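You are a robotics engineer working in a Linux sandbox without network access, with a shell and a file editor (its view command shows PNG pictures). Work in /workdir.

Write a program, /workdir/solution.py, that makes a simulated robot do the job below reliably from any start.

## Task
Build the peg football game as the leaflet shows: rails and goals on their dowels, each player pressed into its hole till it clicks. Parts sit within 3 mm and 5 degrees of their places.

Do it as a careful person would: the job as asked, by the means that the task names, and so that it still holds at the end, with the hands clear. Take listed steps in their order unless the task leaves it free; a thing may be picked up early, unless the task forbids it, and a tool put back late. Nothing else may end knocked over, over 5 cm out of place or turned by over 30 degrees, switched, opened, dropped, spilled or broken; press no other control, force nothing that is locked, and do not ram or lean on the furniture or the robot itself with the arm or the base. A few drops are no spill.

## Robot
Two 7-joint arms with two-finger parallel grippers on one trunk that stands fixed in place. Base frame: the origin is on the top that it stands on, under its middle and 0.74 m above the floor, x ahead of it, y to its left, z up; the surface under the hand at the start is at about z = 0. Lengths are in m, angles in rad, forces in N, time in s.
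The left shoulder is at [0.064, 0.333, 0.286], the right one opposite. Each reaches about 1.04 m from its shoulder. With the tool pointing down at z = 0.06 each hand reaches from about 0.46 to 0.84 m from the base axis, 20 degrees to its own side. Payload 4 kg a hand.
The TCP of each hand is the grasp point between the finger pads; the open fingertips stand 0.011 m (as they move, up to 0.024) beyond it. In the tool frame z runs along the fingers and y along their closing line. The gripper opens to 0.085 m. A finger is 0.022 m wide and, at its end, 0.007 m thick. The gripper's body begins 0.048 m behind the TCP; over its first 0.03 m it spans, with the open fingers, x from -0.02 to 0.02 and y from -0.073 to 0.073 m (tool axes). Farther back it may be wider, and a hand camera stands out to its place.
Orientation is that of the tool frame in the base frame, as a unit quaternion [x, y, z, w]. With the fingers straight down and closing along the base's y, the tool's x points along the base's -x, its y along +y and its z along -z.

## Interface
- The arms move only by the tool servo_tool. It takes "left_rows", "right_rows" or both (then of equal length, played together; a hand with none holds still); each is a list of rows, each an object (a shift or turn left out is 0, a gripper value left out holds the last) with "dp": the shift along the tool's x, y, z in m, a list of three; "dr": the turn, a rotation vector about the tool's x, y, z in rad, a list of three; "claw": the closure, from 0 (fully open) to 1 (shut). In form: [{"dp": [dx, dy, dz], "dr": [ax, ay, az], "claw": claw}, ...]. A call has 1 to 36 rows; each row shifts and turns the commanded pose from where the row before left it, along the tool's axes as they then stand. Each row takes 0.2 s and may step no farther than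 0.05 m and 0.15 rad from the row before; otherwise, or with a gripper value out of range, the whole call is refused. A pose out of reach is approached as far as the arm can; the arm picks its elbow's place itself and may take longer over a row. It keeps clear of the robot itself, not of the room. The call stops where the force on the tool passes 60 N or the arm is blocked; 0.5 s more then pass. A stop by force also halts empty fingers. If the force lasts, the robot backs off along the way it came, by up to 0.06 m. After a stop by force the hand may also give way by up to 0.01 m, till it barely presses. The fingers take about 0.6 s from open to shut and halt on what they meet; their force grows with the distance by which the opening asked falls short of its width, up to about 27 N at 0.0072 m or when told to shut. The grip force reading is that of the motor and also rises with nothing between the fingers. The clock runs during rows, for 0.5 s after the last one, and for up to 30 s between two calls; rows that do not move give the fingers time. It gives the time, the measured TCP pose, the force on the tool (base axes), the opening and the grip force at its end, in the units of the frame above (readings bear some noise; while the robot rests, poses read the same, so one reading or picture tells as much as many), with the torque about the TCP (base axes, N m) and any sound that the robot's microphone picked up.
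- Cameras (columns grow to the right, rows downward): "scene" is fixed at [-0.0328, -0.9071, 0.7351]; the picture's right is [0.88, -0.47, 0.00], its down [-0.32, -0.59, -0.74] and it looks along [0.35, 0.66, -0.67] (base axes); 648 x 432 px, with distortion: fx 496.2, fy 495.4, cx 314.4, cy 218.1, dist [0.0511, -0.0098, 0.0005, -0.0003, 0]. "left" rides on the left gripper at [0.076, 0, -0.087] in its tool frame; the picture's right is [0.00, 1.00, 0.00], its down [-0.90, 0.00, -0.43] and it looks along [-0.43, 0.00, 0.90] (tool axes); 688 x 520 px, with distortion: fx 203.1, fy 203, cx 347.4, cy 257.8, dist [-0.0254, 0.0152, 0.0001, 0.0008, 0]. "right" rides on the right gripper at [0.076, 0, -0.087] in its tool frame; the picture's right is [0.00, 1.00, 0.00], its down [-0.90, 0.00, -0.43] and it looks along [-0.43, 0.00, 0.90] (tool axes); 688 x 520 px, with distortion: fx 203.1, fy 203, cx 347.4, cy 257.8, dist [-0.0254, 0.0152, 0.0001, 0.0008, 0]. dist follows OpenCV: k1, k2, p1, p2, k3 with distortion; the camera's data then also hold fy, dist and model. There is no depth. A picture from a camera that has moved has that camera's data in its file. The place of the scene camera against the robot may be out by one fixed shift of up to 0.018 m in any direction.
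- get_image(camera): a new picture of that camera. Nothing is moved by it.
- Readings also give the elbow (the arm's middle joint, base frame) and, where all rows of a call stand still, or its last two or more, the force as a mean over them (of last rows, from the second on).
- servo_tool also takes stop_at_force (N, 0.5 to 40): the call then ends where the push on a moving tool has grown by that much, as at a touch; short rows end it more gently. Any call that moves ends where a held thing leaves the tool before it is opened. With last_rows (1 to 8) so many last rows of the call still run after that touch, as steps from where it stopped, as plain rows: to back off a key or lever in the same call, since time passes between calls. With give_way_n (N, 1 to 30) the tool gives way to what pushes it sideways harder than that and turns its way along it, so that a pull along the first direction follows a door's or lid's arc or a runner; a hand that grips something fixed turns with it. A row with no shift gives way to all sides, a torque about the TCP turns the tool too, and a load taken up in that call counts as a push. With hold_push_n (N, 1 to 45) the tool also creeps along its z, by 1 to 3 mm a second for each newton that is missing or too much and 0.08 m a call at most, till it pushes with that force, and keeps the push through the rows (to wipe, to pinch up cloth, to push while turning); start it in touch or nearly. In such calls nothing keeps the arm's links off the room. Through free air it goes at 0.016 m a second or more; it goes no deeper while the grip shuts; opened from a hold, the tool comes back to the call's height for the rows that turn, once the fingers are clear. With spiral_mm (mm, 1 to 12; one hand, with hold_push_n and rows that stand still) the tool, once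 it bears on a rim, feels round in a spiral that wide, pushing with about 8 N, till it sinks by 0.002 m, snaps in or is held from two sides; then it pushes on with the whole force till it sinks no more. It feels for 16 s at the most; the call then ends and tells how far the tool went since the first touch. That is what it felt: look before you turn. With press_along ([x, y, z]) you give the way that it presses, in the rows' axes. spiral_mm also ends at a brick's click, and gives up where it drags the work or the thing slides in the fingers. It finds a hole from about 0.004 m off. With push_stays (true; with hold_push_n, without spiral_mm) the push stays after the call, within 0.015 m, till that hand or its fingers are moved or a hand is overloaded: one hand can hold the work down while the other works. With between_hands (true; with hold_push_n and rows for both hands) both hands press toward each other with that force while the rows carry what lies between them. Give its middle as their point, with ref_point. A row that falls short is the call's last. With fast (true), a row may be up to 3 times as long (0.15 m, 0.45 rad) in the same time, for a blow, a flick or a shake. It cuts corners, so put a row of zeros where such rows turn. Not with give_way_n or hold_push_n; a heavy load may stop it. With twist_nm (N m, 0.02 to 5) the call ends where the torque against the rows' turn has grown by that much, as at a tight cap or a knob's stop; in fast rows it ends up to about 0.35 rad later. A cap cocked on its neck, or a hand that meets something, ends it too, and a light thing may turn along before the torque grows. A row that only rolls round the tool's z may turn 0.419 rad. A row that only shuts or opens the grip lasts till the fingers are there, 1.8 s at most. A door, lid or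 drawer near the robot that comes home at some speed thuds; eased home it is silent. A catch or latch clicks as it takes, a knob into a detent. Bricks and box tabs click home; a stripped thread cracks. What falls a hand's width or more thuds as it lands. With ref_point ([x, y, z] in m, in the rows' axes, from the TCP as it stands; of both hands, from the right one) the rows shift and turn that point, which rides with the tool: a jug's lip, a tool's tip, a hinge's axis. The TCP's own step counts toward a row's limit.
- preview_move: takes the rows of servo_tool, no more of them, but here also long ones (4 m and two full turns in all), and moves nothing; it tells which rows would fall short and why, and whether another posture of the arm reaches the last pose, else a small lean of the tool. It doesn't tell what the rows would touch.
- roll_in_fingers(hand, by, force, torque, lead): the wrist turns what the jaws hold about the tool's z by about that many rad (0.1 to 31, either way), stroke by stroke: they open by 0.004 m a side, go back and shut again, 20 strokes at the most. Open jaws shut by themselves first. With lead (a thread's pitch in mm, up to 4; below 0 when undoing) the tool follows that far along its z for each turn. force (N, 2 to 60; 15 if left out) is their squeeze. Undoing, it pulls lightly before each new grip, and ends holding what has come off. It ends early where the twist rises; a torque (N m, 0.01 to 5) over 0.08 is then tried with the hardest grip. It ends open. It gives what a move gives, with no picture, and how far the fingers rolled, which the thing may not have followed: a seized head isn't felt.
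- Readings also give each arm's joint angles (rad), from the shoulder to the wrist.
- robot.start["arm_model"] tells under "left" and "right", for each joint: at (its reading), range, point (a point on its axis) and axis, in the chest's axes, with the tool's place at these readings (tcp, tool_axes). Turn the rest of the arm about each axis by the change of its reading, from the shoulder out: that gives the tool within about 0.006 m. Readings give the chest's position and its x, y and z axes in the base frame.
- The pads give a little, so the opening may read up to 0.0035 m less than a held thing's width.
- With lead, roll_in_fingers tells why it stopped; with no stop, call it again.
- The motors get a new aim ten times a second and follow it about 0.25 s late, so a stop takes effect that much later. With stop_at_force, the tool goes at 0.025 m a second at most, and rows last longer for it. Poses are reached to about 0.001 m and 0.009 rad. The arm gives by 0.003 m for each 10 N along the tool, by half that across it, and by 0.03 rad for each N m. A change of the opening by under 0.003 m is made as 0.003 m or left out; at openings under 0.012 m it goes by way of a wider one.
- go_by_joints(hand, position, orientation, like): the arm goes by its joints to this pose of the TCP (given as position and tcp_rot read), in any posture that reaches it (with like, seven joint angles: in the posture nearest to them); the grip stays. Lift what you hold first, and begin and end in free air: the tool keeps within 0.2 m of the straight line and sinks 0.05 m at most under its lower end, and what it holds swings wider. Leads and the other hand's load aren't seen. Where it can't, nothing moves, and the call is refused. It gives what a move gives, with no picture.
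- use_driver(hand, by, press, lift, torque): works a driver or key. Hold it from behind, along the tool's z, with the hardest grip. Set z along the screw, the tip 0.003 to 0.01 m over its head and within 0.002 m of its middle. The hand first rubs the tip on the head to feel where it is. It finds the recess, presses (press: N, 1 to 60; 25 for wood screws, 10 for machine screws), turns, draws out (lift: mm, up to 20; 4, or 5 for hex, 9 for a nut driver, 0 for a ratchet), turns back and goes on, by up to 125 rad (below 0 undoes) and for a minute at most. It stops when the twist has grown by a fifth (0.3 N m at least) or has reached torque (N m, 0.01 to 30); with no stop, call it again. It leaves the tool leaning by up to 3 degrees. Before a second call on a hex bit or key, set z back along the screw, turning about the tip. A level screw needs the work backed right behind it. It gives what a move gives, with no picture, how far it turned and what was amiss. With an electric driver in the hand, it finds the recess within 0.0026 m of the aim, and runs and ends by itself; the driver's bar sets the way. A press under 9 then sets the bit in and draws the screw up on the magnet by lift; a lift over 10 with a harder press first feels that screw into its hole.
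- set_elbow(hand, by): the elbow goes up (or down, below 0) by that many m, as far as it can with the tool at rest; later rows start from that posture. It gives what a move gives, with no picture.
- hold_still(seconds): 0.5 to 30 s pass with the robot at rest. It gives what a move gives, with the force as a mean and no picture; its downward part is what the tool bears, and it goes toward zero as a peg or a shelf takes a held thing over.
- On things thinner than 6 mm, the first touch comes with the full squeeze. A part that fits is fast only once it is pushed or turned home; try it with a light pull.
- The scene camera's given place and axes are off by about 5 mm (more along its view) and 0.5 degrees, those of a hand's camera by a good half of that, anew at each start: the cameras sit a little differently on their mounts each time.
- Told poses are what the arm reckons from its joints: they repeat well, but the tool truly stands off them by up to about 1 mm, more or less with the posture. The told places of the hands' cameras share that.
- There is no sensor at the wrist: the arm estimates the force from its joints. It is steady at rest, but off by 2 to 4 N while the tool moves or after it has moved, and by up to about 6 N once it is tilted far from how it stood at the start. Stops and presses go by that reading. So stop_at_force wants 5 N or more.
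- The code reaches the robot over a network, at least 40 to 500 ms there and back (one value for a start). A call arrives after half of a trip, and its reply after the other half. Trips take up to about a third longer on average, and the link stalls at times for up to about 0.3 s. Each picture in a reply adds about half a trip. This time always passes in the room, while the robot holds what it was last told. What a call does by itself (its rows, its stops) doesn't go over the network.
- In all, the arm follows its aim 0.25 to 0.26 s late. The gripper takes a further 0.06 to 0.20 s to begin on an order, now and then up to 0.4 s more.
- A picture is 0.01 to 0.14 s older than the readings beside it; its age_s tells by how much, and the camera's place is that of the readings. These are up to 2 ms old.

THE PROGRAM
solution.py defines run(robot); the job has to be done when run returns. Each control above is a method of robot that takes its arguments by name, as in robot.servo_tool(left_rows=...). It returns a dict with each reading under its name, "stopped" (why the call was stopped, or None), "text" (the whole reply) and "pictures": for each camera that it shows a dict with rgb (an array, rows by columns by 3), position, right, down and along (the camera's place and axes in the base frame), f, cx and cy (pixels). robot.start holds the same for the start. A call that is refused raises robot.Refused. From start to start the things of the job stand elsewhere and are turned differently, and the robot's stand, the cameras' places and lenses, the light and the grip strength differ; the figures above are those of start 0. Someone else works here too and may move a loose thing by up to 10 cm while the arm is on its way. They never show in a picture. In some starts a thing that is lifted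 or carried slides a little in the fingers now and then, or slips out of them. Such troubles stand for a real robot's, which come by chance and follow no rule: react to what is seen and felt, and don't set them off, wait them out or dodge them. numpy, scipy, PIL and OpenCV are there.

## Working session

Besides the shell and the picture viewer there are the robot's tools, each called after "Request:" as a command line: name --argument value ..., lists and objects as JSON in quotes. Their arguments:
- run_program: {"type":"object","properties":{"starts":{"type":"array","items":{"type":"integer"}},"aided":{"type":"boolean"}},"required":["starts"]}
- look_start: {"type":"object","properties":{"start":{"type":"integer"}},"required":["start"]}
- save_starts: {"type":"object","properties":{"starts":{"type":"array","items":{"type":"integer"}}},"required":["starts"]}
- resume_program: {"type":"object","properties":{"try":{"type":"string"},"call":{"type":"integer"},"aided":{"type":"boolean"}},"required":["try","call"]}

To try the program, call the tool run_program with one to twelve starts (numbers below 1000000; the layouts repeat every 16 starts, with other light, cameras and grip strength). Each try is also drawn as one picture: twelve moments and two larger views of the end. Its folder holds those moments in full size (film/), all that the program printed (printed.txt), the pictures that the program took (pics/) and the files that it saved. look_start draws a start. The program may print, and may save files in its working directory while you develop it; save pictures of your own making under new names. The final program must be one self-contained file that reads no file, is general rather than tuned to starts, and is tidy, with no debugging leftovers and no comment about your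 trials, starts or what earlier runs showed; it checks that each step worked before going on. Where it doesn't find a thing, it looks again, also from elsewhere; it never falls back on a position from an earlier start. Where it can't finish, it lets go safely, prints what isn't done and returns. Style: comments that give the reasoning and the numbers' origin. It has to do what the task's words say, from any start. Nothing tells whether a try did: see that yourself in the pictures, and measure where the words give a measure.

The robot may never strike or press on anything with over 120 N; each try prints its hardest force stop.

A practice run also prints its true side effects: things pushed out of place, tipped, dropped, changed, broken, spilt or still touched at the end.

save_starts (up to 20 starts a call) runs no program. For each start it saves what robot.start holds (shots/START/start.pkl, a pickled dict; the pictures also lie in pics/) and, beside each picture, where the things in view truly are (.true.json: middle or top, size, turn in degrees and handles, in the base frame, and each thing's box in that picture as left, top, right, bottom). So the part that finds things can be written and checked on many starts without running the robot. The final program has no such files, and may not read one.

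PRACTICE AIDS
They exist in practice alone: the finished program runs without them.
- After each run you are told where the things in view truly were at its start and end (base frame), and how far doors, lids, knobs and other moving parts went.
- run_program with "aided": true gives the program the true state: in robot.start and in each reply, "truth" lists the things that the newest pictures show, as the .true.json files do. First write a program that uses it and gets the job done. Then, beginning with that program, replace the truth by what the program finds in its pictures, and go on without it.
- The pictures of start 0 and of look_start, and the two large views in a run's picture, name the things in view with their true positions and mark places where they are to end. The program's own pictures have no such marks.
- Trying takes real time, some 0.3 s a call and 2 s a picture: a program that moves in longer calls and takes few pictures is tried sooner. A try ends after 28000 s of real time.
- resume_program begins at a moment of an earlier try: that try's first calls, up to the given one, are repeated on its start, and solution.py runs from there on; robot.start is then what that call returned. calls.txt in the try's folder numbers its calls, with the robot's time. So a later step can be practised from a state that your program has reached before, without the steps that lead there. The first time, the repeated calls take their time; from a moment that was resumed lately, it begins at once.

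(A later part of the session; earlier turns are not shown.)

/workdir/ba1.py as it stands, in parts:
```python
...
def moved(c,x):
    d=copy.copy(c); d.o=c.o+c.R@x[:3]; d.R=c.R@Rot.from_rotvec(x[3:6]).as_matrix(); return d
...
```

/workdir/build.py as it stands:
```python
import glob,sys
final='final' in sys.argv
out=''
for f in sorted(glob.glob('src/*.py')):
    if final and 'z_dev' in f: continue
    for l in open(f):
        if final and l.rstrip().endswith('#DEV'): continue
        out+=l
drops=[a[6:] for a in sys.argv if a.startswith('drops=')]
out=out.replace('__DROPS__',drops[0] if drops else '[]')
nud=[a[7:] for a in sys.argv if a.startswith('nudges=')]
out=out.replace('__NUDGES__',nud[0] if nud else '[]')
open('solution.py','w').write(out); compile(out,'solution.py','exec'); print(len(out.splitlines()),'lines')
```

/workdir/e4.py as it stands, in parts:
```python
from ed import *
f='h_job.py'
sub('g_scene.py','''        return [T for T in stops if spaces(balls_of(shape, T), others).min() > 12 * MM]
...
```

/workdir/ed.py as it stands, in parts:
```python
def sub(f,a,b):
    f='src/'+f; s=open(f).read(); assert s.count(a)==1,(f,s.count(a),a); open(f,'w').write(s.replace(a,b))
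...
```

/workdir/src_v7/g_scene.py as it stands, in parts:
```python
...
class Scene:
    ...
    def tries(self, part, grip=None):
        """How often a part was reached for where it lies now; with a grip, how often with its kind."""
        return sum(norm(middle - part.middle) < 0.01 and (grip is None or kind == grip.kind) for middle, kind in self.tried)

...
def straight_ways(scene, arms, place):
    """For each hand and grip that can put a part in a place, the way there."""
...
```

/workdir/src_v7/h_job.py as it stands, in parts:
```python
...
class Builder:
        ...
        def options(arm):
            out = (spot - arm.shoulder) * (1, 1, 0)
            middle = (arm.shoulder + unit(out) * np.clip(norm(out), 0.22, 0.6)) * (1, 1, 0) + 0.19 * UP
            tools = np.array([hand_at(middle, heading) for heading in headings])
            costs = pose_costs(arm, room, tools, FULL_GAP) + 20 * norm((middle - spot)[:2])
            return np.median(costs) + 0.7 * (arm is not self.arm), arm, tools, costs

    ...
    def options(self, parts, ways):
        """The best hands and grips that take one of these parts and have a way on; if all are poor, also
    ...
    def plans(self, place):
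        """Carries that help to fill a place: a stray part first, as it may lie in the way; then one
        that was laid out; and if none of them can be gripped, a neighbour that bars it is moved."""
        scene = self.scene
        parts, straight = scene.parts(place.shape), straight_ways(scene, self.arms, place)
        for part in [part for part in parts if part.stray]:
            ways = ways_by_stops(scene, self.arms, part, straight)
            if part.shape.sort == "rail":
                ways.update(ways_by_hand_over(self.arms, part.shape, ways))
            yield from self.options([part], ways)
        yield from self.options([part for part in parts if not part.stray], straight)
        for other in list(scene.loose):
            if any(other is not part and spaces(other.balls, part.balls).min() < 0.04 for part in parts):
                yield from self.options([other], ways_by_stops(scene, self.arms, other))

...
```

```bash
cd /workdir && python3 - <<'E'
from ed import *
sub('h_job.py','''        """Carries that help to fill a place: a stray part first, as it may lie in the way; then one
        that was laid out; and if none of them can be gripped, a neighbour that bars it is moved."""
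        scene = self.scene
        parts, straight = scene.parts(place.shape), straight_ways(scene, self.arms, place)
        for part in [part for part in parts if part.stray]:
''','''        """Carries that help to fill a place: a stray part first, as it may lie in the way, unless it keeps
        failing; then one that was laid out; and if none can be gripped, a neighbour that bars it is moved."""
        scene = self.scene
        parts, straight = scene.parts(place.shape), straight_ways(scene, self.arms, place)
        strays = sorted((part for part in parts if part.stray), key=scene.tries)
        laid_out = [part for part in parts if not part.stray]
        if strays and scene.tries(strays[0]) >= 3:
            yield from self.options([part for part in laid_out if scene.tries(part) < 3], straight)
        for part in strays:
''')
sub('h_job.py','''        yield from self.options([part for part in parts if not part.stray], straight)
''','''        yield from self.options(laid_out, straight)
''')
E
cat src/b_view.py src/c_shapes.py
```

```text
# ------------------------------------------------------------------------------------------------
# Pictures
# ------------------------------------------------------------------------------------------------
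def behind_boxes(eye, points, boxes):
    """Which points are hidden from the eye by one of the boxes (each a low and a high corner)."""
    step = eye - points
    step = np.where(np.abs(step) < 1e-9, 1e-9, step)
    hidden = np.zeros(points.shape[:-1], bool)
    for lo, hi in boxes:
        a, b = (np.asarray(lo) - points) / step, (np.asarray(hi) - points) / step
        hidden |= np.maximum(np.minimum(a, b).max(-1), 0) < np.minimum(np.maximum(a, b).min(-1), 1)
    return hidden


class View:
    """A picture with its camera. `mount` corrects the told camera pose; `tool` and `gap` tell where
    the fingers hide the scene."""

    def __init__(self, picture, mount=np.eye(4), tool=None, gap=FULL_GAP):
        self.rgb = np.asarray(picture["rgb"], np.float32)
        u, _, vt = np.linalg.svd(np.array([picture["right"], picture["down"], picture["along"]]).T)
        self.told = pose(picture["position"])
        self.told[:3, :3] = u @ vt
        self.T = self.told @ mount
        self.focal = np.array([picture["f"], picture.get("fy", picture["f"])])
        self.centre = np.array([picture["cx"], picture["cy"]])
        self.dist = np.array(picture.get("dist", np.zeros(5)), float)
        self.tool, self.gap = tool, gap
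        self.maps, self.unknown = {}, 1.0

    def without(self, things):
        """The same picture, but no colour counts where these things (shapes and poses) are."""
        view = copy.copy(self)
        view.maps, view.unknown = {}, np.ones(self.rgb.shape[:2], np.float32)
        for shape, T in things:
            points, _ = shape.contour(apply(inv(T), self.eye), T[2, :3])
            cv2.fillConvexPoly(view.unknown, cv2.convexHull(np.int32(self.project(apply(T, points)).round())), 0)
        return view

    @property
    def eye(self):
        return self.T[:3, 3]

    def project(self, points, camera=None):
        T = self.T if camera is None else camera
        q = (points - T[:3, 3]) @ T[:3, :3]
        depth = np.maximum(q[..., 2], 1e-3)
        x, y = np.clip(q[..., 0] / depth, -3, 3), np.clip(q[..., 1] / depth, -3, 3)
        r = x * x + y * y
        k1, k2, p1, p2, k3 = self.dist
        g = 1 + r * (k1 + r * (k2 + r * k3))
        bent = np.stack([x * g + 2 * p1 * x * y + p2 * (r + 2 * x * x),
                         y * g + p1 * (r + 2 * y * y) + 2 * p2 * x * y], -1)
        return bent * self.focal + self.centre

    def on_level(self, uv, z):
        """Where the ray of a pixel meets the level z."""
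        bent = ((np.asarray(uv, float) - self.centre) / self.focal).reshape(1, 1, 2)
        ray = self.T[:3, :3] @ np.append(cv2.undistortPoints(bent, np.eye(3), self.dist).ravel(), 1)
        return self.eye + ray * (z - self.eye[2]) / min(ray[2], -1e-3)

    def sees(self, points):
        uv = self.project(points)
        seen = np.all((uv > 4) & (uv < np.array(self.rgb.shape[1::-1]) - 5), -1)
        seen &= (points - self.eye) @ self.T[:3, 2] > 0.02
        if self.tool is None:
            return seen
        to_tool = inv(self.tool)
        return seen & ~behind_boxes(apply(to_tool, self.eye), apply(to_tool, points), hand_boxes(self.gap))

    def contour(self, shape, T):
        """The points of a shape's contour that are in sight, and its directions there, in its own frame."""
        points, along = shape.contour(apply(inv(T), self.eye), T[2, :3])
        seen = self.sees(apply(T, points))
        return points[seen], along[seen]

    def sample(self, image, uv, how=cv2.INTER_LINEAR):
        grid = uv.reshape(-1, uv.shape[-2], 2).astype(np.float32)
        values = cv2.remap(image, grid[..., 0], grid[..., 1], how, borderMode=cv2.BORDER_REPLICATE)
        return values.reshape(uv.shape[:-1] + image.shape[2:])

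    def across(self, points, along):
        """Pixels of points on a contour, and the contour's normals in the picture."""
        uv = self.project(points)
        t = unit(self.project(points + 1e-4 * along) - uv)
        return uv, np.stack([-t[..., 1], t[..., 0]], -1)

    def colour(self, name):
        """How well each pixel fits a colour, 0 to 1. Log ratios of the channels hardly change with
        light and shade. The limits lie between the materials' (log R/G, log B/G): red (1.0, -0.2),
        blue (-0.3, 0.5), green (-0.6, -0.6), white (0, 0), wood (0.2, -0.25), orange (0.5, -0.7),
        teal (-0.4, 0). The rails' brown is wood that is redder than the table, except in a glare."""
        if name not in self.maps:
            soft = cv2.GaussianBlur(self.rgb, (0, 0), 0.7)
            log = np.log(soft + 8)
            r, b = log[..., 0] - log[..., 1], log[..., 2] - log[..., 1]
            if name == "red":
                fits = ramp(r + b, 0.15, 0.45) * ramp(r, 0.35, 0.55)
            elif name == "blue":
                fits = ramp(b, 0.12, 0.3) * ramp(b - r, 0.15, 0.35)
            elif name == "green":
                fits = ramp(-r, 0.15, 0.35) * ramp(-b, 0.2, 0.4)
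            elif name == "teal":
                fits = ramp(-r, 0.12, 0.22) * ramp(np.abs(b), 0.3, 0.2)
            elif name == "orange":
                fits = ramp(r, 0.27, 0.33) * ramp(r, 0.85, 0.7) * ramp(-b, 0.3, 0.38)
            elif name == "white":
                fits = ramp(np.hypot(r, b + 0.03), 0.3, 0.17) * ramp(soft[..., 1], 60, 100)
            else:
                fits = ramp(r, 0.0, 0.12) * ramp(r - b, 1.1, 0.85) * ramp(r + b, 0.5, 0.3)
            if name == "brown":
                table = np.median(np.append(r[(fits > 0.5) & (soft[..., 1] > 70)], 0.15))
                fits *= 0.3 + 0.7 * ramp(r - table, 0.03, 0.1)
            self.maps[name] = (fits * self.unknown).astype(np.float32)
        return self.maps[name]

    def plan(self, middle, half, cell, z):
        """A square grid on the level z: its points, their pixels, and which of them are in sight."""
        s = np.arange(-half, half + cell / 2, cell)
        x, y = np.meshgrid(middle[0] + s, middle[1] + s)
        points = np.stack([x, y, np.full_like(x, z)], -1)
        return points, self.project(points), self.sees(points)


def peak_offsets(strength, s):
    """Place and height of each row's highest point, refined by a parabola; and whether it is a top."""
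    i = strength[:, 1:-1].argmax(1) + 1
    a, b, c = (strength[np.arange(len(i)), i + k] for k in (-1, 0, 1))
    offset = s[i] + (s[1] - s[0]) * 0.5 * (a - c) / np.minimum(a - 2 * b + c, -1e-6)
    return offset, b, (b >= a) & (b >= c)


def find_edges(view, points, along, reach):
    """The strongest colour step within `reach` pixels across each contour point."""
    uv, n = view.across(points, along)
    s = np.arange(-reach - 0.75, reach + 0.8, 0.25)
    line = uv[:, None] + s[:, None] * n[:, None]
    side = np.stack([-n[:, 1], n[:, 0]], -1)[:, None]
    profile = sum(view.sample(view.rgb, line + k * side, cv2.INTER_CUBIC) for k in (-0.8, 0, 0.8)) / 3
    profile = cv2.GaussianBlur(profile, (7, 1), 1.5)
    offset, height, top = peak_offsets(norm(profile[:, 4:] - profile[:, :-4]), s[2:-2])
    return top & (height > 5), uv + offset[:, None] * n, n


def find_lines(view, points, along, reach):
    """The middle of the white line within `reach` m across each point. White is the only colour of
    the pitch that is bright in its darkest channel; the lines are 2 mm wide."""
    if "darkest" not in view.maps:
        view.maps["darkest"] = view.rgb.min(2)
    side, flank, cell = np.cross(UP, along), 15, 0.2 * MM
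    count = int(reach / cell) + flank
    s = np.arange(-count, count + 1) * cell
    uv = view.project(points[:, None] + s[:, None] * side[:, None])
    profile = cv2.GaussianBlur(view.sample(view.maps["darkest"], uv, cv2.INTER_CUBIC), (13, 1), 3)
    ridge = profile[:, flank:-flank] - np.maximum(profile[:, :-2 * flank], profile[:, 2 * flank:])
    rows, i = np.arange(len(points)), ridge.argmax(1)
    height = ridge[rows, i]
    near = i[:, None] + flank + np.arange(-10, 11)
    crest = profile[rows[:, None], near]
    crest = np.maximum(crest - crest.max(1, keepdims=True) + 0.6 * height[:, None], 1e-9)
    offset = (s[near] * crest).sum(1) / crest.sum(1)
    uv, n = view.across(points + offset[:, None] * side, along)
    return (height > 14) & (i > 0) & (i < ridge.shape[1] - 1), uv, n


class Fit:
    """A fitted pose, how many contour points are in sight, and the share of them that bear it out."""

    def __init__(self, T, count, share):
        self.T, self.count, self.share = T, count, share


def fit(views, shape, start, spread, reaches=None):
    """Fits a shape's contour to the pictures. `spread` is how far each of the three shifts and three
    turns is trusted to lie from `start`, in level axes that follow the shape's x; 0 holds it fixed."""
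    spread = np.maximum(np.asarray(spread, float), 1e-7)
    axes = flat(*start[:3, 3], np.arctan2(start[1, 0], start[0, 0]))
    within = inv(axes) @ start

    def at(x):
        return axes @ pose(x[:3], x[3:]) @ within

    x, agreed = np.zeros(6), np.zeros(0, bool)
    for reach in reaches or shape.reaches:
        T, found = at(x), []
        for view in views:
            points, along = view.contour(shape, T)
            if len(points):
                found.append((view, points) + shape.measure(view, apply(T, points), along @ T[:3, :3].T, reach))
        if not found:
            return Fit(start, 0, 0.0)

        def misses(x):
            T = at(x)
            return np.concatenate([dot(view.project(apply(T, points)) - uv, n) for view, points, _, uv, n in found])

        good = np.concatenate([f[2] for f in found])
        for scale in (2.0, 1.0, 0.5, 0.5):
            # Cauchy weights shut out shadows and foreign edges. Neighbouring points err alike, so
            # each counts as if it were 1.5 px uncertain.
            r = misses(x)
            J = np.array([(misses(x + d) - r) / 1e-6 for d in np.eye(6) * 1e-6]).T
            w = good / (1 + (r / scale) ** 2) / 1.5 ** 2
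            x -= np.linalg.solve(J.T @ (J * w[:, None]) + np.diag(spread ** -2), J.T @ (w * r) + x / spread ** 2)
        agreed = good & (np.abs(misses(x)) < 0.9)
    return Fit(at(x), len(agreed), agreed.mean())


def edge_scores(view, shape, poses, reach=1.0):
    """For poses near each other, how much of the shape's contour lies within `reach` pixels of a
    colour step, 0 to 1."""
    points, along = view.contour(shape, poses[len(poses) // 2])
    if len(points) < 12:
        return np.zeros(len(poses))
    uv, n = view.across(apply_each(poses, points), along @ poses[:, :3, :3].transpose(0, 2, 1))
    a, b = view.sample(view.rgb, uv + reach * n), view.sample(view.rgb, uv - reach * n)
    return np.sqrt(ramp(norm(a - b) / (norm(a + b) / 2 + 40), 0.02, 0.4)).mean(1)


def seek(views, shape, poses, spread, tries=4):
    """The best of the fits that start from the most promising of many poses. A fit alone may lock
    on to the wrong one of two parallel edges."""
    poses = np.array(poses)
    scores = sum(edge_scores(view, shape, poses) for view in views)
    fits = [fit(views, shape, poses[i], spread, (2.0, 1.5)) for i in np.argsort(-scores)[:tries]]
    return max(fits, key=lambda f: f.share)


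# ------------------------------------------------------------------------------------------------
# Shapes: contour points and their directions, given the eye and "up" in the shape's own frame
# ------------------------------------------------------------------------------------------------
def segment(a, b, spacing):
    """Points along a straight edge; they keep off its ends, where other edges meet it."""
    a, b = np.array(a, float), np.array(b, float)
    n = max(2, int(norm(b - a) / spacing))
    return a + (b - a) * ((np.arange(n) + 1.0) / (n + 1))[:, None], np.tile(unit(b - a), (n, 1))


def arc(middle, radius, angles, e1=(1, 0, 0), e2=(0, 1, 0)):
    c, s = np.cos(angles)[:, None], np.sin(angles)[:, None]
    return np.asarray(middle) + radius * (c * e1 + s * e2), c * e2 - s * e1


def joined(pieces):
    return np.vstack([p[0] for p in pieces]), np.vstack([p[1] for p in pieces])


class Pitch:
    """The board's white lines."""
    reaches = (7 * MM, 3 * MM, 2 * MM)
    measure = staticmethod(find_lines)

    def __init__(self):
        (X, Y), pieces = PITCH_HALF, []
        for s in (-1, 1):
            for (x0, y0), (x1, y1) in (((-X, s * Y), (0, s * Y)), ((X, s * Y), (0, s * Y)),
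                                       ((s * X, -Y), (s * X, Y)), ((0, s * CIRCLE), (0, s * Y)),
                                       ((s * BOX_FRONT, -BOX_HALF), (s * BOX_FRONT, BOX_HALF)),
                                       ((s * BOX_FRONT, BOX_HALF), (s * X, BOX_HALF)),
                                       ((s * BOX_FRONT, -BOX_HALF), (s * X, -BOX_HALF))):
                pieces.append(segment((x0, y0, 0), (x1, y1, 0), 5 * MM))
        pieces.append(segment((0, -CIRCLE, 0), (0, CIRCLE, 0), 5 * MM))
        pieces.append(arc((0, 0, 0), CIRCLE, np.radians(np.r_[-75:76:10, 105:256:10])))
        self.points, self.along = joined(pieces)

    def contour(self, eye, up):
        return self.points, self.along


def rolled(degrees, z, yaw=0.0):
    """Poses of a part that is rolled about x, through the point z mm above its base."""
    return [pose(turn=(roll, 0, 0)) @ flat(0, 0, -z * MM, yaw) for roll in np.radians(degrees)]


class Player:
    """A turned figure. Its frame lies in the face that sits on the board; the peg is below.

    Every part has `joints` (the points that meet the board first), `tops` (where to press it),
    `turns` (that leave it the same), `boxes` (that it fills), `balls` (x, y, z, radius; they stand for it
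    as an obstacle) and a `lever` (about half its length). Sightings less than `apart` are of one part.

    A fallen part is found by its `marks`: strips that it shows from above, each with its size in
    mm, its colour and the ways the part may lie under it. A strip's ends may differ in height by
    `slope`. `patches` are points that show its colours, and `sure` is a share of the contour that
    fits on shadows, prints and other things stay under.
    """
    sort, apart, lever, slope, sure = "player", 20 * MM, 20 * MM, 0, 0.68
    reaches = (3.5, 2.5, 1.5)
    measure = staticmethod(find_edges)
    radius, shorts, shoulder, head, head_radius = np.array([7.5, 8, 20.7, 27.3, 5.6]) * MM
    height = head + head_radius

    def __init__(self, colour):
        self.name, self.colour = colour + " player", colour
        self.joints = np.array([[0, 0, -ENGAGE]])
        self.tops = np.array([[0, 0, self.height]])
        self.turns = np.radians(np.arange(0, 360, 15))
        self.boxes = np.array([((-r, -r, low), (r, r, high)) for r, low, high in ((4, -10, 0), (7.5, 0, 21), (5, 21, 33))]) * MM
        self.balls = np.array([[0, 0, -6, 4], [0, 0, 7, 7.5], [0, 0, 16, 7.5], [0, 0, 25.4, 7.5]]) * MM
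        self.marks = [((15, 8), "white", rolled([-90, 90, -60, 60], 4)), ((14, 14), colour, rolled([0], 20))]

    def patches(self, T):
        if tilt_of(T) < 0.6:
            return [(self.colour, np.outer([15, 18, 21], MM * UP))]
        return [(self.colour, np.outer([12, 15, 18], MM * UP)), ("white", np.outer([3, 5], MM * UP))]

    def right_way_up(self, T):
        """Of the poses that look alike, the one for which the grips are made: its x points down."""
        return T @ flat(0, 0, 0, np.arctan2(-T[2, 1], -T[2, 0]))

    def contour(self, eye, up):
        if np.hypot(eye[0], eye[1]) < 0.2 * eye[2]:
            return arc((0, 0, self.shoulder), self.radius, np.radians(np.arange(0, 360, 10)))
        facing = np.arctan2(eye[1], eye[0])
        front = facing + np.radians(np.arange(-60, 61, 12))
        pieces = [arc((0, 0, z), self.radius, front) for z in (0, self.shorts, self.shoulder)]
        for x, y, _ in arc((0, 0, 0), self.radius, facing + np.array([-1.5, 1.5]))[0]:
            pieces.append(segment((x, y, 0), (x, y, self.shoulder), 2.2 * MM))
        sight = unit(eye - self.head * UP)
        side = unit(np.cross(sight, UP + 1e-6))
        pieces.append(arc(self.head * UP, self.head_radius, np.radians(np.arange(0, 181, 12)),
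                          side, np.cross(side, sight)))
        return joined(pieces)


class Blocks:
    """A part made of boxes, with two upright holes for dowels. Its frame lies in its underside."""
    reaches = (4, 2.5, 1.5)
    measure = staticmethod(find_edges)
    hole_radius = 3.35 * MM

    def __init__(self, boxes, holes, spacing):
        self.boxes = np.array(boxes, float) * MM
        self.holes = np.array(holes, float) * MM
        self.joints = self.holes * (1, 1, 0)
        self.size = self.boxes[0, 1] - self.boxes[0, 0]
        self.height, self.lever = self.size[2], norm(self.joints[0])
        self.balls = np.array([(*middle, 4 * MM) for box in self.boxes for middle in itertools.product(
            *[np.linspace(lo + 4 * MM, hi - 4 * MM, int((hi - lo) / 0.012) + 1) for lo, hi in box.T])])
        pieces, faces = [], []
        for middles, side in ((self.holes, UP), (self.joints, -UP)):
            pieces += [arc(middle, self.hole_radius, np.radians(np.arange(0, 360, 30))) for middle in middles]
            faces += [side, side]
        for box in self.boxes:
            for face in itertools.product((-1, 0, 1), repeat=3):
                if face.count(0) == 1:
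                    ends = np.where(face, np.where(np.array(face) > 0, box[1], box[0]), box)
                    pieces.append(segment(*ends, min(spacing, norm(ends[1] - ends[0]) / 5)))
                    faces.append(face)
        self.points, self.along = joined(pieces)
        self.faces = np.repeat(faces, [len(points) for points, _ in pieces], 0)

    def contour(self, eye, up):
        # The edges of a face that lies on the ground drown in the contact shadow.
        seen = (self.faces * up).min(1) > -0.9
        seen &= ~behind_boxes(eye, self.points, self.boxes + np.array([[0.3], [-0.3]]) * MM)
        return self.points[seen], self.along[seen]


class Goal(Blocks):
    name, sort, colour, turns = "goal", "goal", "white", [0]
    apart, slope, sure = 20 * MM, 8 * MM, 0.72

    def __init__(self):
        super().__init__([((-11, -32, 0), (11, 32, 40)), ((-8, 31, 0), (8, 46, 8)), ((-8, -46, 0), (8, -31, 8))],
                         [(0, -39, 8), (0, 39, 8)], 3 * MM)
        self.tops = self.height * UP[None]
        self.marks = [((60, width), "white", rolled(range(0, 360, 20), 20, np.pi / 2)) for width in (24, 42)]

    def patches(self, T):
        return [("white", np.array(list(itertools.product((-7, 7), (-29, 29), (6, 34)))) * MM)]

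    def right_way_up(self, T):
        return T


class Rail(Blocks):
    sort, colour, turns = "rail", "wood", [0, np.pi]
    apart, slope, sure = 13 * MM, 60 * MM, 0.8

    def __init__(self, name, end, hole):
        super().__init__([((-end, -7, 0), (end, 7, 20))], [(-hole, 0, 20), (hole, 0, 20)], 6 * MM)
        self.name, self.tops = name, self.holes
        self.marks = [((2 * end - 20, width), "brown", rolled(range(0, 180, 20), 10)) for width in (14, 20)]

    def patches(self, T):
        return [("brown", np.array([(x * self.size[0], 0, 10 * MM) for x in np.linspace(-0.47, 0.47, 12)]))]

    def right_way_up(self, T):
        """Its holes go right through, so top and underside look alike."""
        return T @ pose(self.height * UP, (np.pi, 0, 0)) if T[2, 2] < 0 else T


def balls_of(shape, T):
    return np.column_stack([apply(T, shape.balls[:, :3]), shape.balls[:, 3]])


def rim_balls(floor, half):
    """A tray's rim, 4 mm thick, as a row of balls along its top."""
    ends = [np.append((half - 2 * MM) * signs, TRAY_RIM - TRAY_FLOOR - 2.5 * MM) for signs in ((1, 1), (1, -1), (-1, -1), (-1, 1))]
    points = apply(floor, joined([segment(ends[i - 1], ends[i], 6 * MM) for i in range(4)])[0])
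    return np.column_stack([points, np.full(len(points), 2.5 * MM)])


def spaces(a, b):
    """How far each of one set of balls is from the nearest of another."""
    return (norm(a[:, None, :3] - b[:, :3]) - a[:, None, 3] - b[:, 3]).min(1, initial=1.0)


PITCH = Pitch()
SHAPES = {shape.name: shape for shape in (Player("red"), Player("blue"), Goal(),
                                          Rail("end rail", 110, 75), Rail("side rail", 150.5, 110))}
```

```bash
cd /workdir && cat src/d_find.py; cat src/z_dev.py
```

```text
# ------------------------------------------------------------------------------------------------
# Finding things anywhere in a picture
# ------------------------------------------------------------------------------------------------
def fit_board(view, guess):
    """The board's pose near a guess, or None. Lines of both directions have to agree, as a board
    that slid along its lines would still fit those."""
    found = fit([view], PITCH, guess, (0.01, 0.01, 0.003, 0, 0, 0.05))
    points, along = apply(found.T, PITCH.points), PITCH.along @ found.T[:3, :3].T
    good, uv, n = find_lines(view, points, along, 2 * MM)
    seen = view.sees(points)
    good &= seen & (np.abs(((view.project(points) - uv) * n).sum(1)) < 0.9)
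    for axis in (0, 1):
        these = np.abs(PITCH.along[:, axis]) > 0.7
        if (good & these).sum() < max(10, 0.3 * (seen & these).sum()):
            return None
    return found.T


def find_board(view, level):
    """Slides a pattern of the green pitch and its red and blue boxes over a plan of the picture."""
    cell = 4 * MM
    count, _, stats, middles = cv2.connectedComponentsWithStats((view.colour("green") > 0.5).astype(np.uint8))
    for i in 1 + np.argsort(-stats[1:, cv2.CC_STAT_AREA])[:3]:
        points, uv, seen = view.plan(view.on_level(middles[i], level), 0.4, cell, level)
        plan = np.dstack([view.sample(view.colour(c), uv) * seen for c in ("green", "red", "blue")])
        x, y = np.meshgrid(np.arange(-54, 55) * cell, np.arange(-54, 55) * cell)
        best = []
        for yaw in np.radians(np.arange(0, 360, 3)):
            u, v = x * np.cos(yaw) + y * np.sin(yaw), y * np.cos(yaw) - x * np.sin(yaw)
            box = (np.abs(u) > BOX_FRONT) & (np.abs(u) < PITCH_HALF[0]) & (np.abs(v) < BOX_HALF)
            green = (np.abs(u) < BOARD_HALF[0]) & (np.abs(v) < BOARD_HALF[1]) & ~box
            pattern = np.dstack([2.0 * green - 1, 2.0 * (box & (u < 0)), 2.0 * (box & (u > 0))])
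            _, score, _, (c, r) = cv2.minMaxLoc(cv2.matchTemplate(plan, pattern.astype(np.float32), cv2.TM_CCORR))
            best.append((score, yaw, r + 54, c + 54))
        for _, yaw, r, c in sorted(best, reverse=True)[:3]:
            board = fit_board(view, flat(*points[r, c], yaw))
            if board is not None:
                return fit_board(view, board)
    return None


def find_tray(views, colour):
    """The pose of a tray's floor and its half sizes, or None unless the whole tray is in sight. On the
    level of its rim all pictures agree on its outline. What lies in it cuts it into pieces."""
    plans = [view.plan(views[0].eye, 0.5, 2 * MM, TRAY_RIM) for view in views]
    fits = np.min([np.where(seen, view.sample(view.colour(colour), uv), np.inf) for view, (_, uv, seen) in zip(views, plans)], 0)
    pieces = cv2.morphologyEx(np.uint8((fits > 0.5) & (fits <= 1)), cv2.MORPH_OPEN, np.ones((3, 3)))
    count, labels = cv2.connectedComponents(cv2.dilate(pieces, np.ones((21, 21))))
    if count < 2:
        return None
    tray = (labels == np.bincount(labels[pieces > 0]).argmax()) & (pieces > 0)
    middle, size, degrees = cv2.minAreaRect(np.float32(plans[0][0][tray][:, :2] / MM))
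    note("tray", colour, np.round(middle), np.round(size), round(degrees, 1))  #DEV
    if np.abs(np.sort(size) - TRAYS[colour]).max() > 12:
        return None
    return flat(*np.array(middle) * MM, TRAY_FLOOR, np.radians(degrees)), np.array(size) * MM / 2 + MM


def find_strips(view, z, size, colour, ends=True, count=8):
    """Poses of level rectangles of this size and colour at height z, the long side along x. Their
    sides, and their ends if asked, have to show as steps in a plan of the picture."""
    cell = 2 * MM
    points, uv, seen = view.plan(view.eye, 0.8 * view.eye[2] + size[0] / 2, cell, z)
    picture = np.log(view.sample(view.rgb, uv) + 25)
    layers = np.dstack([picture, view.sample(view.colour(colour), uv) * seen]).astype(np.float32)
    n = len(layers)
    length, width = (int(round(s / cell)) for s in size)
    hits = []
    for yaw in np.arange(0, np.pi, min(0.1, 2.5 * cell / size[0])):
        M = cv2.getRotationMatrix2D(((n - 1) / 2, (n - 1) / 2), np.degrees(yaw), 1)
        turned = cv2.warpAffine(layers, M, (n, n))
        score = cv2.blur(turned[..., 3], (length, max(1, width - 2))) ** 2
        for axis, span, apart in ((0, (length, 1), width), (1, (1, width - 2), length))[:1 + ends]:
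            step = np.roll(turned[..., :3], 1, axis) - np.roll(turned[..., :3], -1, axis)
            step = cv2.blur(ramp(np.sqrt(cv2.transform(step * step, np.ones((1, 3)))), 0.05, 0.45), span)
            score *= np.sqrt(np.maximum(np.roll(step, apart // 2, axis) * np.roll(step, apart // 2 - apart, axis), 0))
        rows, cols = np.nonzero((score == cv2.dilate(score, np.ones((7, 15)))) & (score > 0.08))
        back = cv2.invertAffineTransform(M)
        hits += [(score[r, c], points[0, 0, :2] + cell * (back @ (c, r, 1)), yaw) for r, c in zip(rows, cols)]
    kept = []
    for _, p, yaw in sorted(hits, key=lambda hit: -hit[0]):
        if len(kept) < count and all(norm(p - T[:2, 3]) > 5 * MM for T in kept):
            kept.append(flat(*p, z, yaw))
    return kept


def has_holes(view, shape, T):
    """Whether the holes in sight are darker than the face around them."""
    ratios = []
    for hole in shape.holes:
        points = apply(T, np.vstack([hole, arc(hole, 5.3 * MM, np.arange(8) * np.pi / 4)[0]]))
        if view.sees(points)[0]:
            brightness = view.sample(view.rgb, view.project(points)).sum(-1)
            ratios.append(brightness[0] / (np.median(brightness[1:]) + 1))
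    return bool(ratios) and max(ratios) < 0.75


def facing(view, T):
    """A goal's pose with its x toward the net, or None if neither broad side is in sight. The back
    is one white face, with steps under 0.1 in log colour; on the open side the posts stand out
    against the inside by 0.35 and more."""
    eye = apply(inv(T), view.eye)
    side = np.sign(eye[0])
    points = apply(T, np.array([[(11 * side, y, z) for z in range(8, 33, 3)] for y in (-30.3, -24, 30.3, 24)]) * MM)
    if abs(eye[0]) - 11 * MM < 0.2 * norm(eye) or not view.sees(points).all():
        return None
    colours = np.log(view.sample(view.rgb, view.project(points)) + 8)
    plain = np.median(norm(colours[::2] - colours[1::2]), axis=1).min() < 0.2
    note("facing", np.median(norm(colours[::2] - colours[1::2]), axis=1), side, round(norm(eye), 2)) if 0.1 < np.median(norm(colours[::2] - colours[1::2]), axis=1).min() < 0.35 else None  #DEV
    return T if plain == (side > 0) else T @ flat(0, 0, 0, np.pi)


def resting(shape, T, shift, rise, tilt=0.0):
    """The spread of the pose of a part at rest. It may have turned by as much as its ends have shifted."""
    return shift, shift, rise, tilt, tilt, 0 if shape.sort == "player" and upright(T) else shift / shape.lever


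def seek_near(view, shape, T):
    """A part within 8 mm of a pose, resting as it did."""
    spread, axes = resting(shape, T, 2 * MM, 0), flat(*T[:3, 3], np.arctan2(T[1, 0], T[0, 0]))
    within, shifts = inv(axes) @ T, steps(-8, 8, 1) * MM
    poses = [axes @ flat(x, y, 0, turn) @ within for turn in np.unique(steps(-2, 2, 1) * spread[5])
             for x in shifts for y in shifts]
    return seek([view], shape, poses, spread)


def find_players(view, shape):
    """Players of a team that stand in the rack. A shirt covers 90 to 900 mm2, by the view's slant."""
    count, _, stats, middles = cv2.connectedComponentsWithStats((view.colour(shape.colour) > 0.5).astype(np.uint8))
    for i in range(1, count):
        p = view.on_level(middles[i], RACK_TOP + shape.shoulder)
        area = stats[i, cv2.CC_STAT_AREA] * ((p - view.eye) @ view.T[:3, 2] / view.focal[0]) ** 2
        if 90 * MM ** 2 < area < 900 * MM ** 2 and norm(p - view.eye) < 0.5:
            yield seek_near(view, shape, flat(p[0], p[1], RACK_TOP))


def find_blocks(view, shape):
    """Goals or rails that stand upright on a tray or the table."""
    goal = shape.sort == "goal"
    size = shape.size[1::-1] if goal else shape.size[:2]
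    for top in find_strips(view, TRAY_FLOOR + shape.height, size, shape.colour):
        best = fit([view], shape, top @ flat(0, 0, -shape.height, np.pi / 2 * goal), (0.004, 0.004, 0.002, 0, 0, 0.05))
        if goal or has_holes(view, shape, best.T):
            yield best


def sightings(view, shape):
    """What looks like an upright part of a kind, within 40 degrees of straight below the camera."""
    if shape not in view.maps:
        fits = (find_players if shape.sort == "player" else find_blocks)(view, shape)
        view.maps[shape] = [best.T for best in fits if best.share > 0.6 and best.count > 35
                            and norm((best.T[:3, 3] - view.eye)[:2]) < 0.8 * view.eye[2]]
    return view.maps[shape]


def borne_out(views, shape, T):
    """Whether two pictures show a part at a pose. A print on the leaflet fits in one at most, and
    an end rail is told from a side rail by both of its holes."""
    good = [view for view in views for best in [fit([view], shape, T, np.zeros(6), (1.5,))]
            if best.share > 0.55 and best.count > 30]
    if shape.sort == "rail" and good:
        both_in_sight = np.any([view.sees(apply(T, shape.holes)) for view in good], 0).all()
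        good = [view for view in good if both_in_sight and has_holes(view, shape, T)]
    return len(good) >= 2


def find_standing(views, shape):
    """Poses of the upright parts of a kind."""
    fits = [fit(views, shape, T, resting(shape, T, 3 * MM, 2 * MM)) for view in views for T in sightings(view, shape)]
    kept = []
    for best in sorted(fits, key=lambda f: -f.share):
        if all(norm(best.T[:2, 3] - T[:2, 3]) > shape.apart for T in kept) and borne_out(views, shape, best.T):
            kept.append(best.T)
    return kept


def likeness(views, shape, poses, reach=1.0):
    """For poses near each other, how well the pictures show a part's contour and colours, 0 to 1."""
    middle, scores = poses[len(poses) // 2], []
    for view in views:
        scores.append(edge_scores(view, shape, poses, reach))
        for colour, points in shape.patches(middle):
            points = points[view.sees(apply(middle, points))]
            fits = view.sample(view.colour(colour), view.project(apply_each(poses, points))).mean(1) if len(points) else 0
            scores[-1] = scores[-1] * np.sqrt(fits)
    return np.mean(scores, 0)


def poses_under(views, view, shape, strip, size, ways):
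    """The likeliest poses of a part that shows a strip in one of the pictures, with their likeness.
    That picture leaves open how high the strip's ends lie, from 5 mm to the top of a seated goal."""
    levels = steps(5, 65, 5) * MM
    ends = view.project(apply(strip, [(-size[0] / 2, 0, 0), (size[0] / 2, 0, 0)]))
    a, b = (np.array([view.on_level(uv, z) for z in levels]) for uv in ends)
    i, j = np.nonzero(np.abs(levels[:, None] - levels) <= shape.slope + 1e-6)
    x = unit(b[j] - a[i])
    y = unit(np.cross(UP, x))
    frames = np.tile(np.eye(4), (len(i), 1, 1))
    frames[:, :3] = np.stack([x, y, np.cross(x, y), (a[i] + b[j]) / 2], -1)
    frames = np.concatenate([frames @ pose((0, k * max(size[1] / 7, 2 * MM), 0)) for k in range(-2, 3)])
    found = []
    for way in ways:
        scores = likeness(views, shape, frames @ way, 1.5 if shape.sort == "player" else 2.0)
        found.append((scores.max(), frames[scores.argmax()] @ way))
    return sorted(found, key=lambda f: -f[0])[:2]


def find_fallen(views, shape, known):
    """The best fit of a part that lies in any way and is none of the known things (balls), or None."""
    guesses, found, player = [], [], shape.sort == "player"
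    for view, (size, colour, ways) in itertools.product(views, shape.marks):
        size = np.array(size) * MM
        for strip in find_strips(view, 0.03, size, colour, ends=player, count=24 if player else 8):
            guesses += poses_under(views, view, shape, strip, size, ways)

    def is_new(T):
        return np.median(spaces(balls_of(shape, T), known)) > -2 * MM

    tilt = 0.1 if shape.sort == "goal" else 0.03
    for T in [T for _, T in sorted(guesses, key=lambda guess: -guess[0]) if is_new(T)][:10]:
        if shape.sort == "rail":
            # Its long edges fit anywhere along it; only then is it slid to where its ends are.
            T = fit(views, shape, T, (0.001, 0.003, 0.003, 0.15, tilt, tilt)).T
            near = np.array([T @ pose((x, 0, 0)) for x in steps(-70, 70, 1) * MM])
        else:
            near = np.array([shifted(T, by) for by in itertools.product(steps(-4.5, 4.5, 1.5) * MM, repeat=3)])
        T = near[likeness(views, shape, near).argmax()]
        best = fit(views, shape, T, (0.003, 0.003, 0.003, 0.03 if player else 0.15, tilt, 0.1))
        like = likeness(views, shape, best.T[None])[0]
        if like > 0.55 and is_new(best.T):
            found.append((like * best.share, best))
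    return max(found, key=lambda f: f[0], default=(0, None))[1]


import pickle, time
np.set_printoptions(suppress=True, precision=2, linewidth=200)
CLOCK = [0, 0.0, 0]
trace = []
SNAPS = []
np.set_printoptions(legacy='1.25')


import io, builtins
NOTES = io.StringIO()


def note(*a):
    builtins.print(f"[{CLOCK[0]} {CLOCK[1]:.0f}s p{CLOCK[2]}]", *a, file=NOTES)


def print(*a):
    note("##", *a); builtins.print(f"[{CLOCK[0]}]", str(a[0])[:170])


class Log:
    def __init__(s, robot):
        s._r = robot; s.start = robot.start; s.Refused = robot.Refused; s.items = [('start', {}, s._strip(robot.start))]

    def _strip(s, r):
        r = dict(r); r['pictures'] = {c: {k: v for k, v in p.items() if k != 'rgb'} for c, p in r.get('pictures', {}).items()}
        return r

    def __getattr__(s, n):
        f = getattr(s._r, n)

        def g(**k):
            r = f(**k); s.items.append((n, k, s._strip(r))); CLOCK[0] += 1; CLOCK[1] = r.get('time_s', CLOCK[1]); CLOCK[2] += n == 'get_image'
            if r.get('heard') and r['heard'] != 'snap': note('HEARD', r['heard'])
            return r
        return g

    def save(s):
        pickle.dump(s.items, open('log.pkl', 'wb'))
        pickle.dump(SNAPS, open('snaps.pkl', 'wb'))
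        open('notes.txt', 'w').write(NOTES.getvalue())


DROPS = __DROPS__


def hook(b):
    if not DROPS: return
    rng = np.random.default_rng(int(abs(b.robot.start['pictures']['scene']['f']) * 1000) % 100000)
    P = b.scene.places; todo = [P[int(rng.choice(c))] for c in DROPS]; put = b.put

    def dropping(place, seat):
        if place not in todo: return put(place, seat)
        todo.remove(place); arm, part = b.arm, b.load
        end = shifted(b.scene.board @ seat @ inv(part.held), 0.02 * UP)
        way = arm.route(arm.aim, end, arm.roll)[0]; u = rng.random(); wide = min(FULL_GAP, part.grip.width + 0.02)
        if u < 0.15: way = [arm.raised(arm.aim, rng.uniform(0.07, 0.125))]
        elif u < 0.9: way = way[:max(2, int(len(way) * rng.uniform(0.1, 0.95)))]
        else: way = way[:-1] + [shifted(end, rng.uniform(0, 0.06) * UP)]
        if len(way) > 3 and u < 0.9:
            arm.go(way[:-3]); rows = rows_between(arm.aim, way[-3:]); rows[1]['claw'] = float(1 - wide / FULL_GAP)
            arm.read(b.robot.servo_tool(**{arm.name + '_rows': rows})); arm.aim = way[-1]
        else:
            arm.go(way); arm.set_gap(wide)
        arm.go([arm.raised(arm.aim, 0.125)]); arm.set_gap(0)
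        raise Trouble("PRACTICE DROP")

    def build():
        for step in b.scene.steps:
            for place in step:
                for _ in range(ATTEMPTS):
                    if not place.done: b.attempt(place.name, b.fill, place)
        return False
    b.put, b.build = dropping, build


def snapshot(sc, views, shapes):
    SNAPS.append(dict(p=CLOCK[2], n=len(views), call=CLOCK[0], shapes=[s.name for s in shapes], board=sc.board, filled=[p.filled for p in sc.places],
                      loose=[(p.shape.name, p.T, p.stray, p.faced) for p in sc.loose], homes=[(s.name, T) for s, T in sc.homes], trays=dict(sc.trays), tried=list(sc.tried)))


NUDGES = __NUDGES__


def nudging(b):
    if not NUDGES: return
    rng = np.random.default_rng(1 + int(abs(b.robot.start['pictures']['scene']['f']) * 1000) % 100000)
    sc = b.scene; todo = [sc.places[i] for i in NUDGES]; carry = b.carry

    def moved_first(place):
        if place in todo and sc.parts(place.shape):
            todo.remove(place); part = sc.parts(place.shape)[rng.integers(len(sc.parts(place.shape)))]; old = part.T; trays = dict(sc.trays); shape = part.shape
            sc.note_trays(list(b.overviews(part.middle))); room = sc.room(part); sc.trays = trays; found = []

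            def space(T):
                B = balls_of(shape, T)
                if room.ground(B[:, :3], 4 * MM).max() > 6 * MM or room.ground(B[:, :3], 0).min() < 2 * MM: return -1
                return (beyond_boxes(apply(inv(T), room.balls[:, :3]), shape.boxes) - room.balls[:, 3]).min()
            for _ in range(60):
                yaw = rng.uniform(-np.pi, np.pi) if shape.sort == 'goal' else yaw_of(old) + np.pi / 2 * rng.choice([-1, 1]) + rng.uniform(-1, 1) * (0.8 if shape.name == 'end rail' else 0.04)
                d = flat(0, 0, 0, yaw)[:3, 0]; k = 0
                while k < 110 and space(shifted(old, k * MM * d)) > 0: k += 1
                k -= rng.uniform(1, 11)
                if 20 < k < 100:
                    top = apply(old, shape.height * UP); h = yaw_of(old)
                    for arm, turn, lean in itertools.product(b.arms, (0, np.pi), PUSH_LEANS[:1] if shape.sort == 'goal' else PUSH_LEANS):
                        push = Push(part, flat(*top, h + turn) @ pose((-np.sign(lean) * FINGER_HALF, 0, 0)), lean, yaw, 0, True)
                        found.append((pose_costs(arm, room, np.array([old, shifted(old, k * MM * d)]) @ push.tool, 0).max(), arm, push, k * MM * d))
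                    if min(f[0] for f in found) < 20: break
            if found and min(f[0] for f in found) < 20:
                _, arm, part.grip, move = min(found, key=lambda f: f[0]); b.calibrate(arm); n = len(b.losses)
                try: b.shove(part, Way(0, shifted(old, move)))
                except Trouble as t: print("PRACTICE NUDGE", shape.name, move / MM, t)
                del b.losses[n:]; b.sought = None; part.T = old
                if part not in sc.loose: sc.loose.append(part)
        return carry(place)
    b.carry = moved_first
```

```bash
cd /workdir && python3 build.py && grep -n "^DROPS\|^NUDGES" solution.py
```

```text
2325 lines
2252:DROPS = []
2290:NUDGES = []
```

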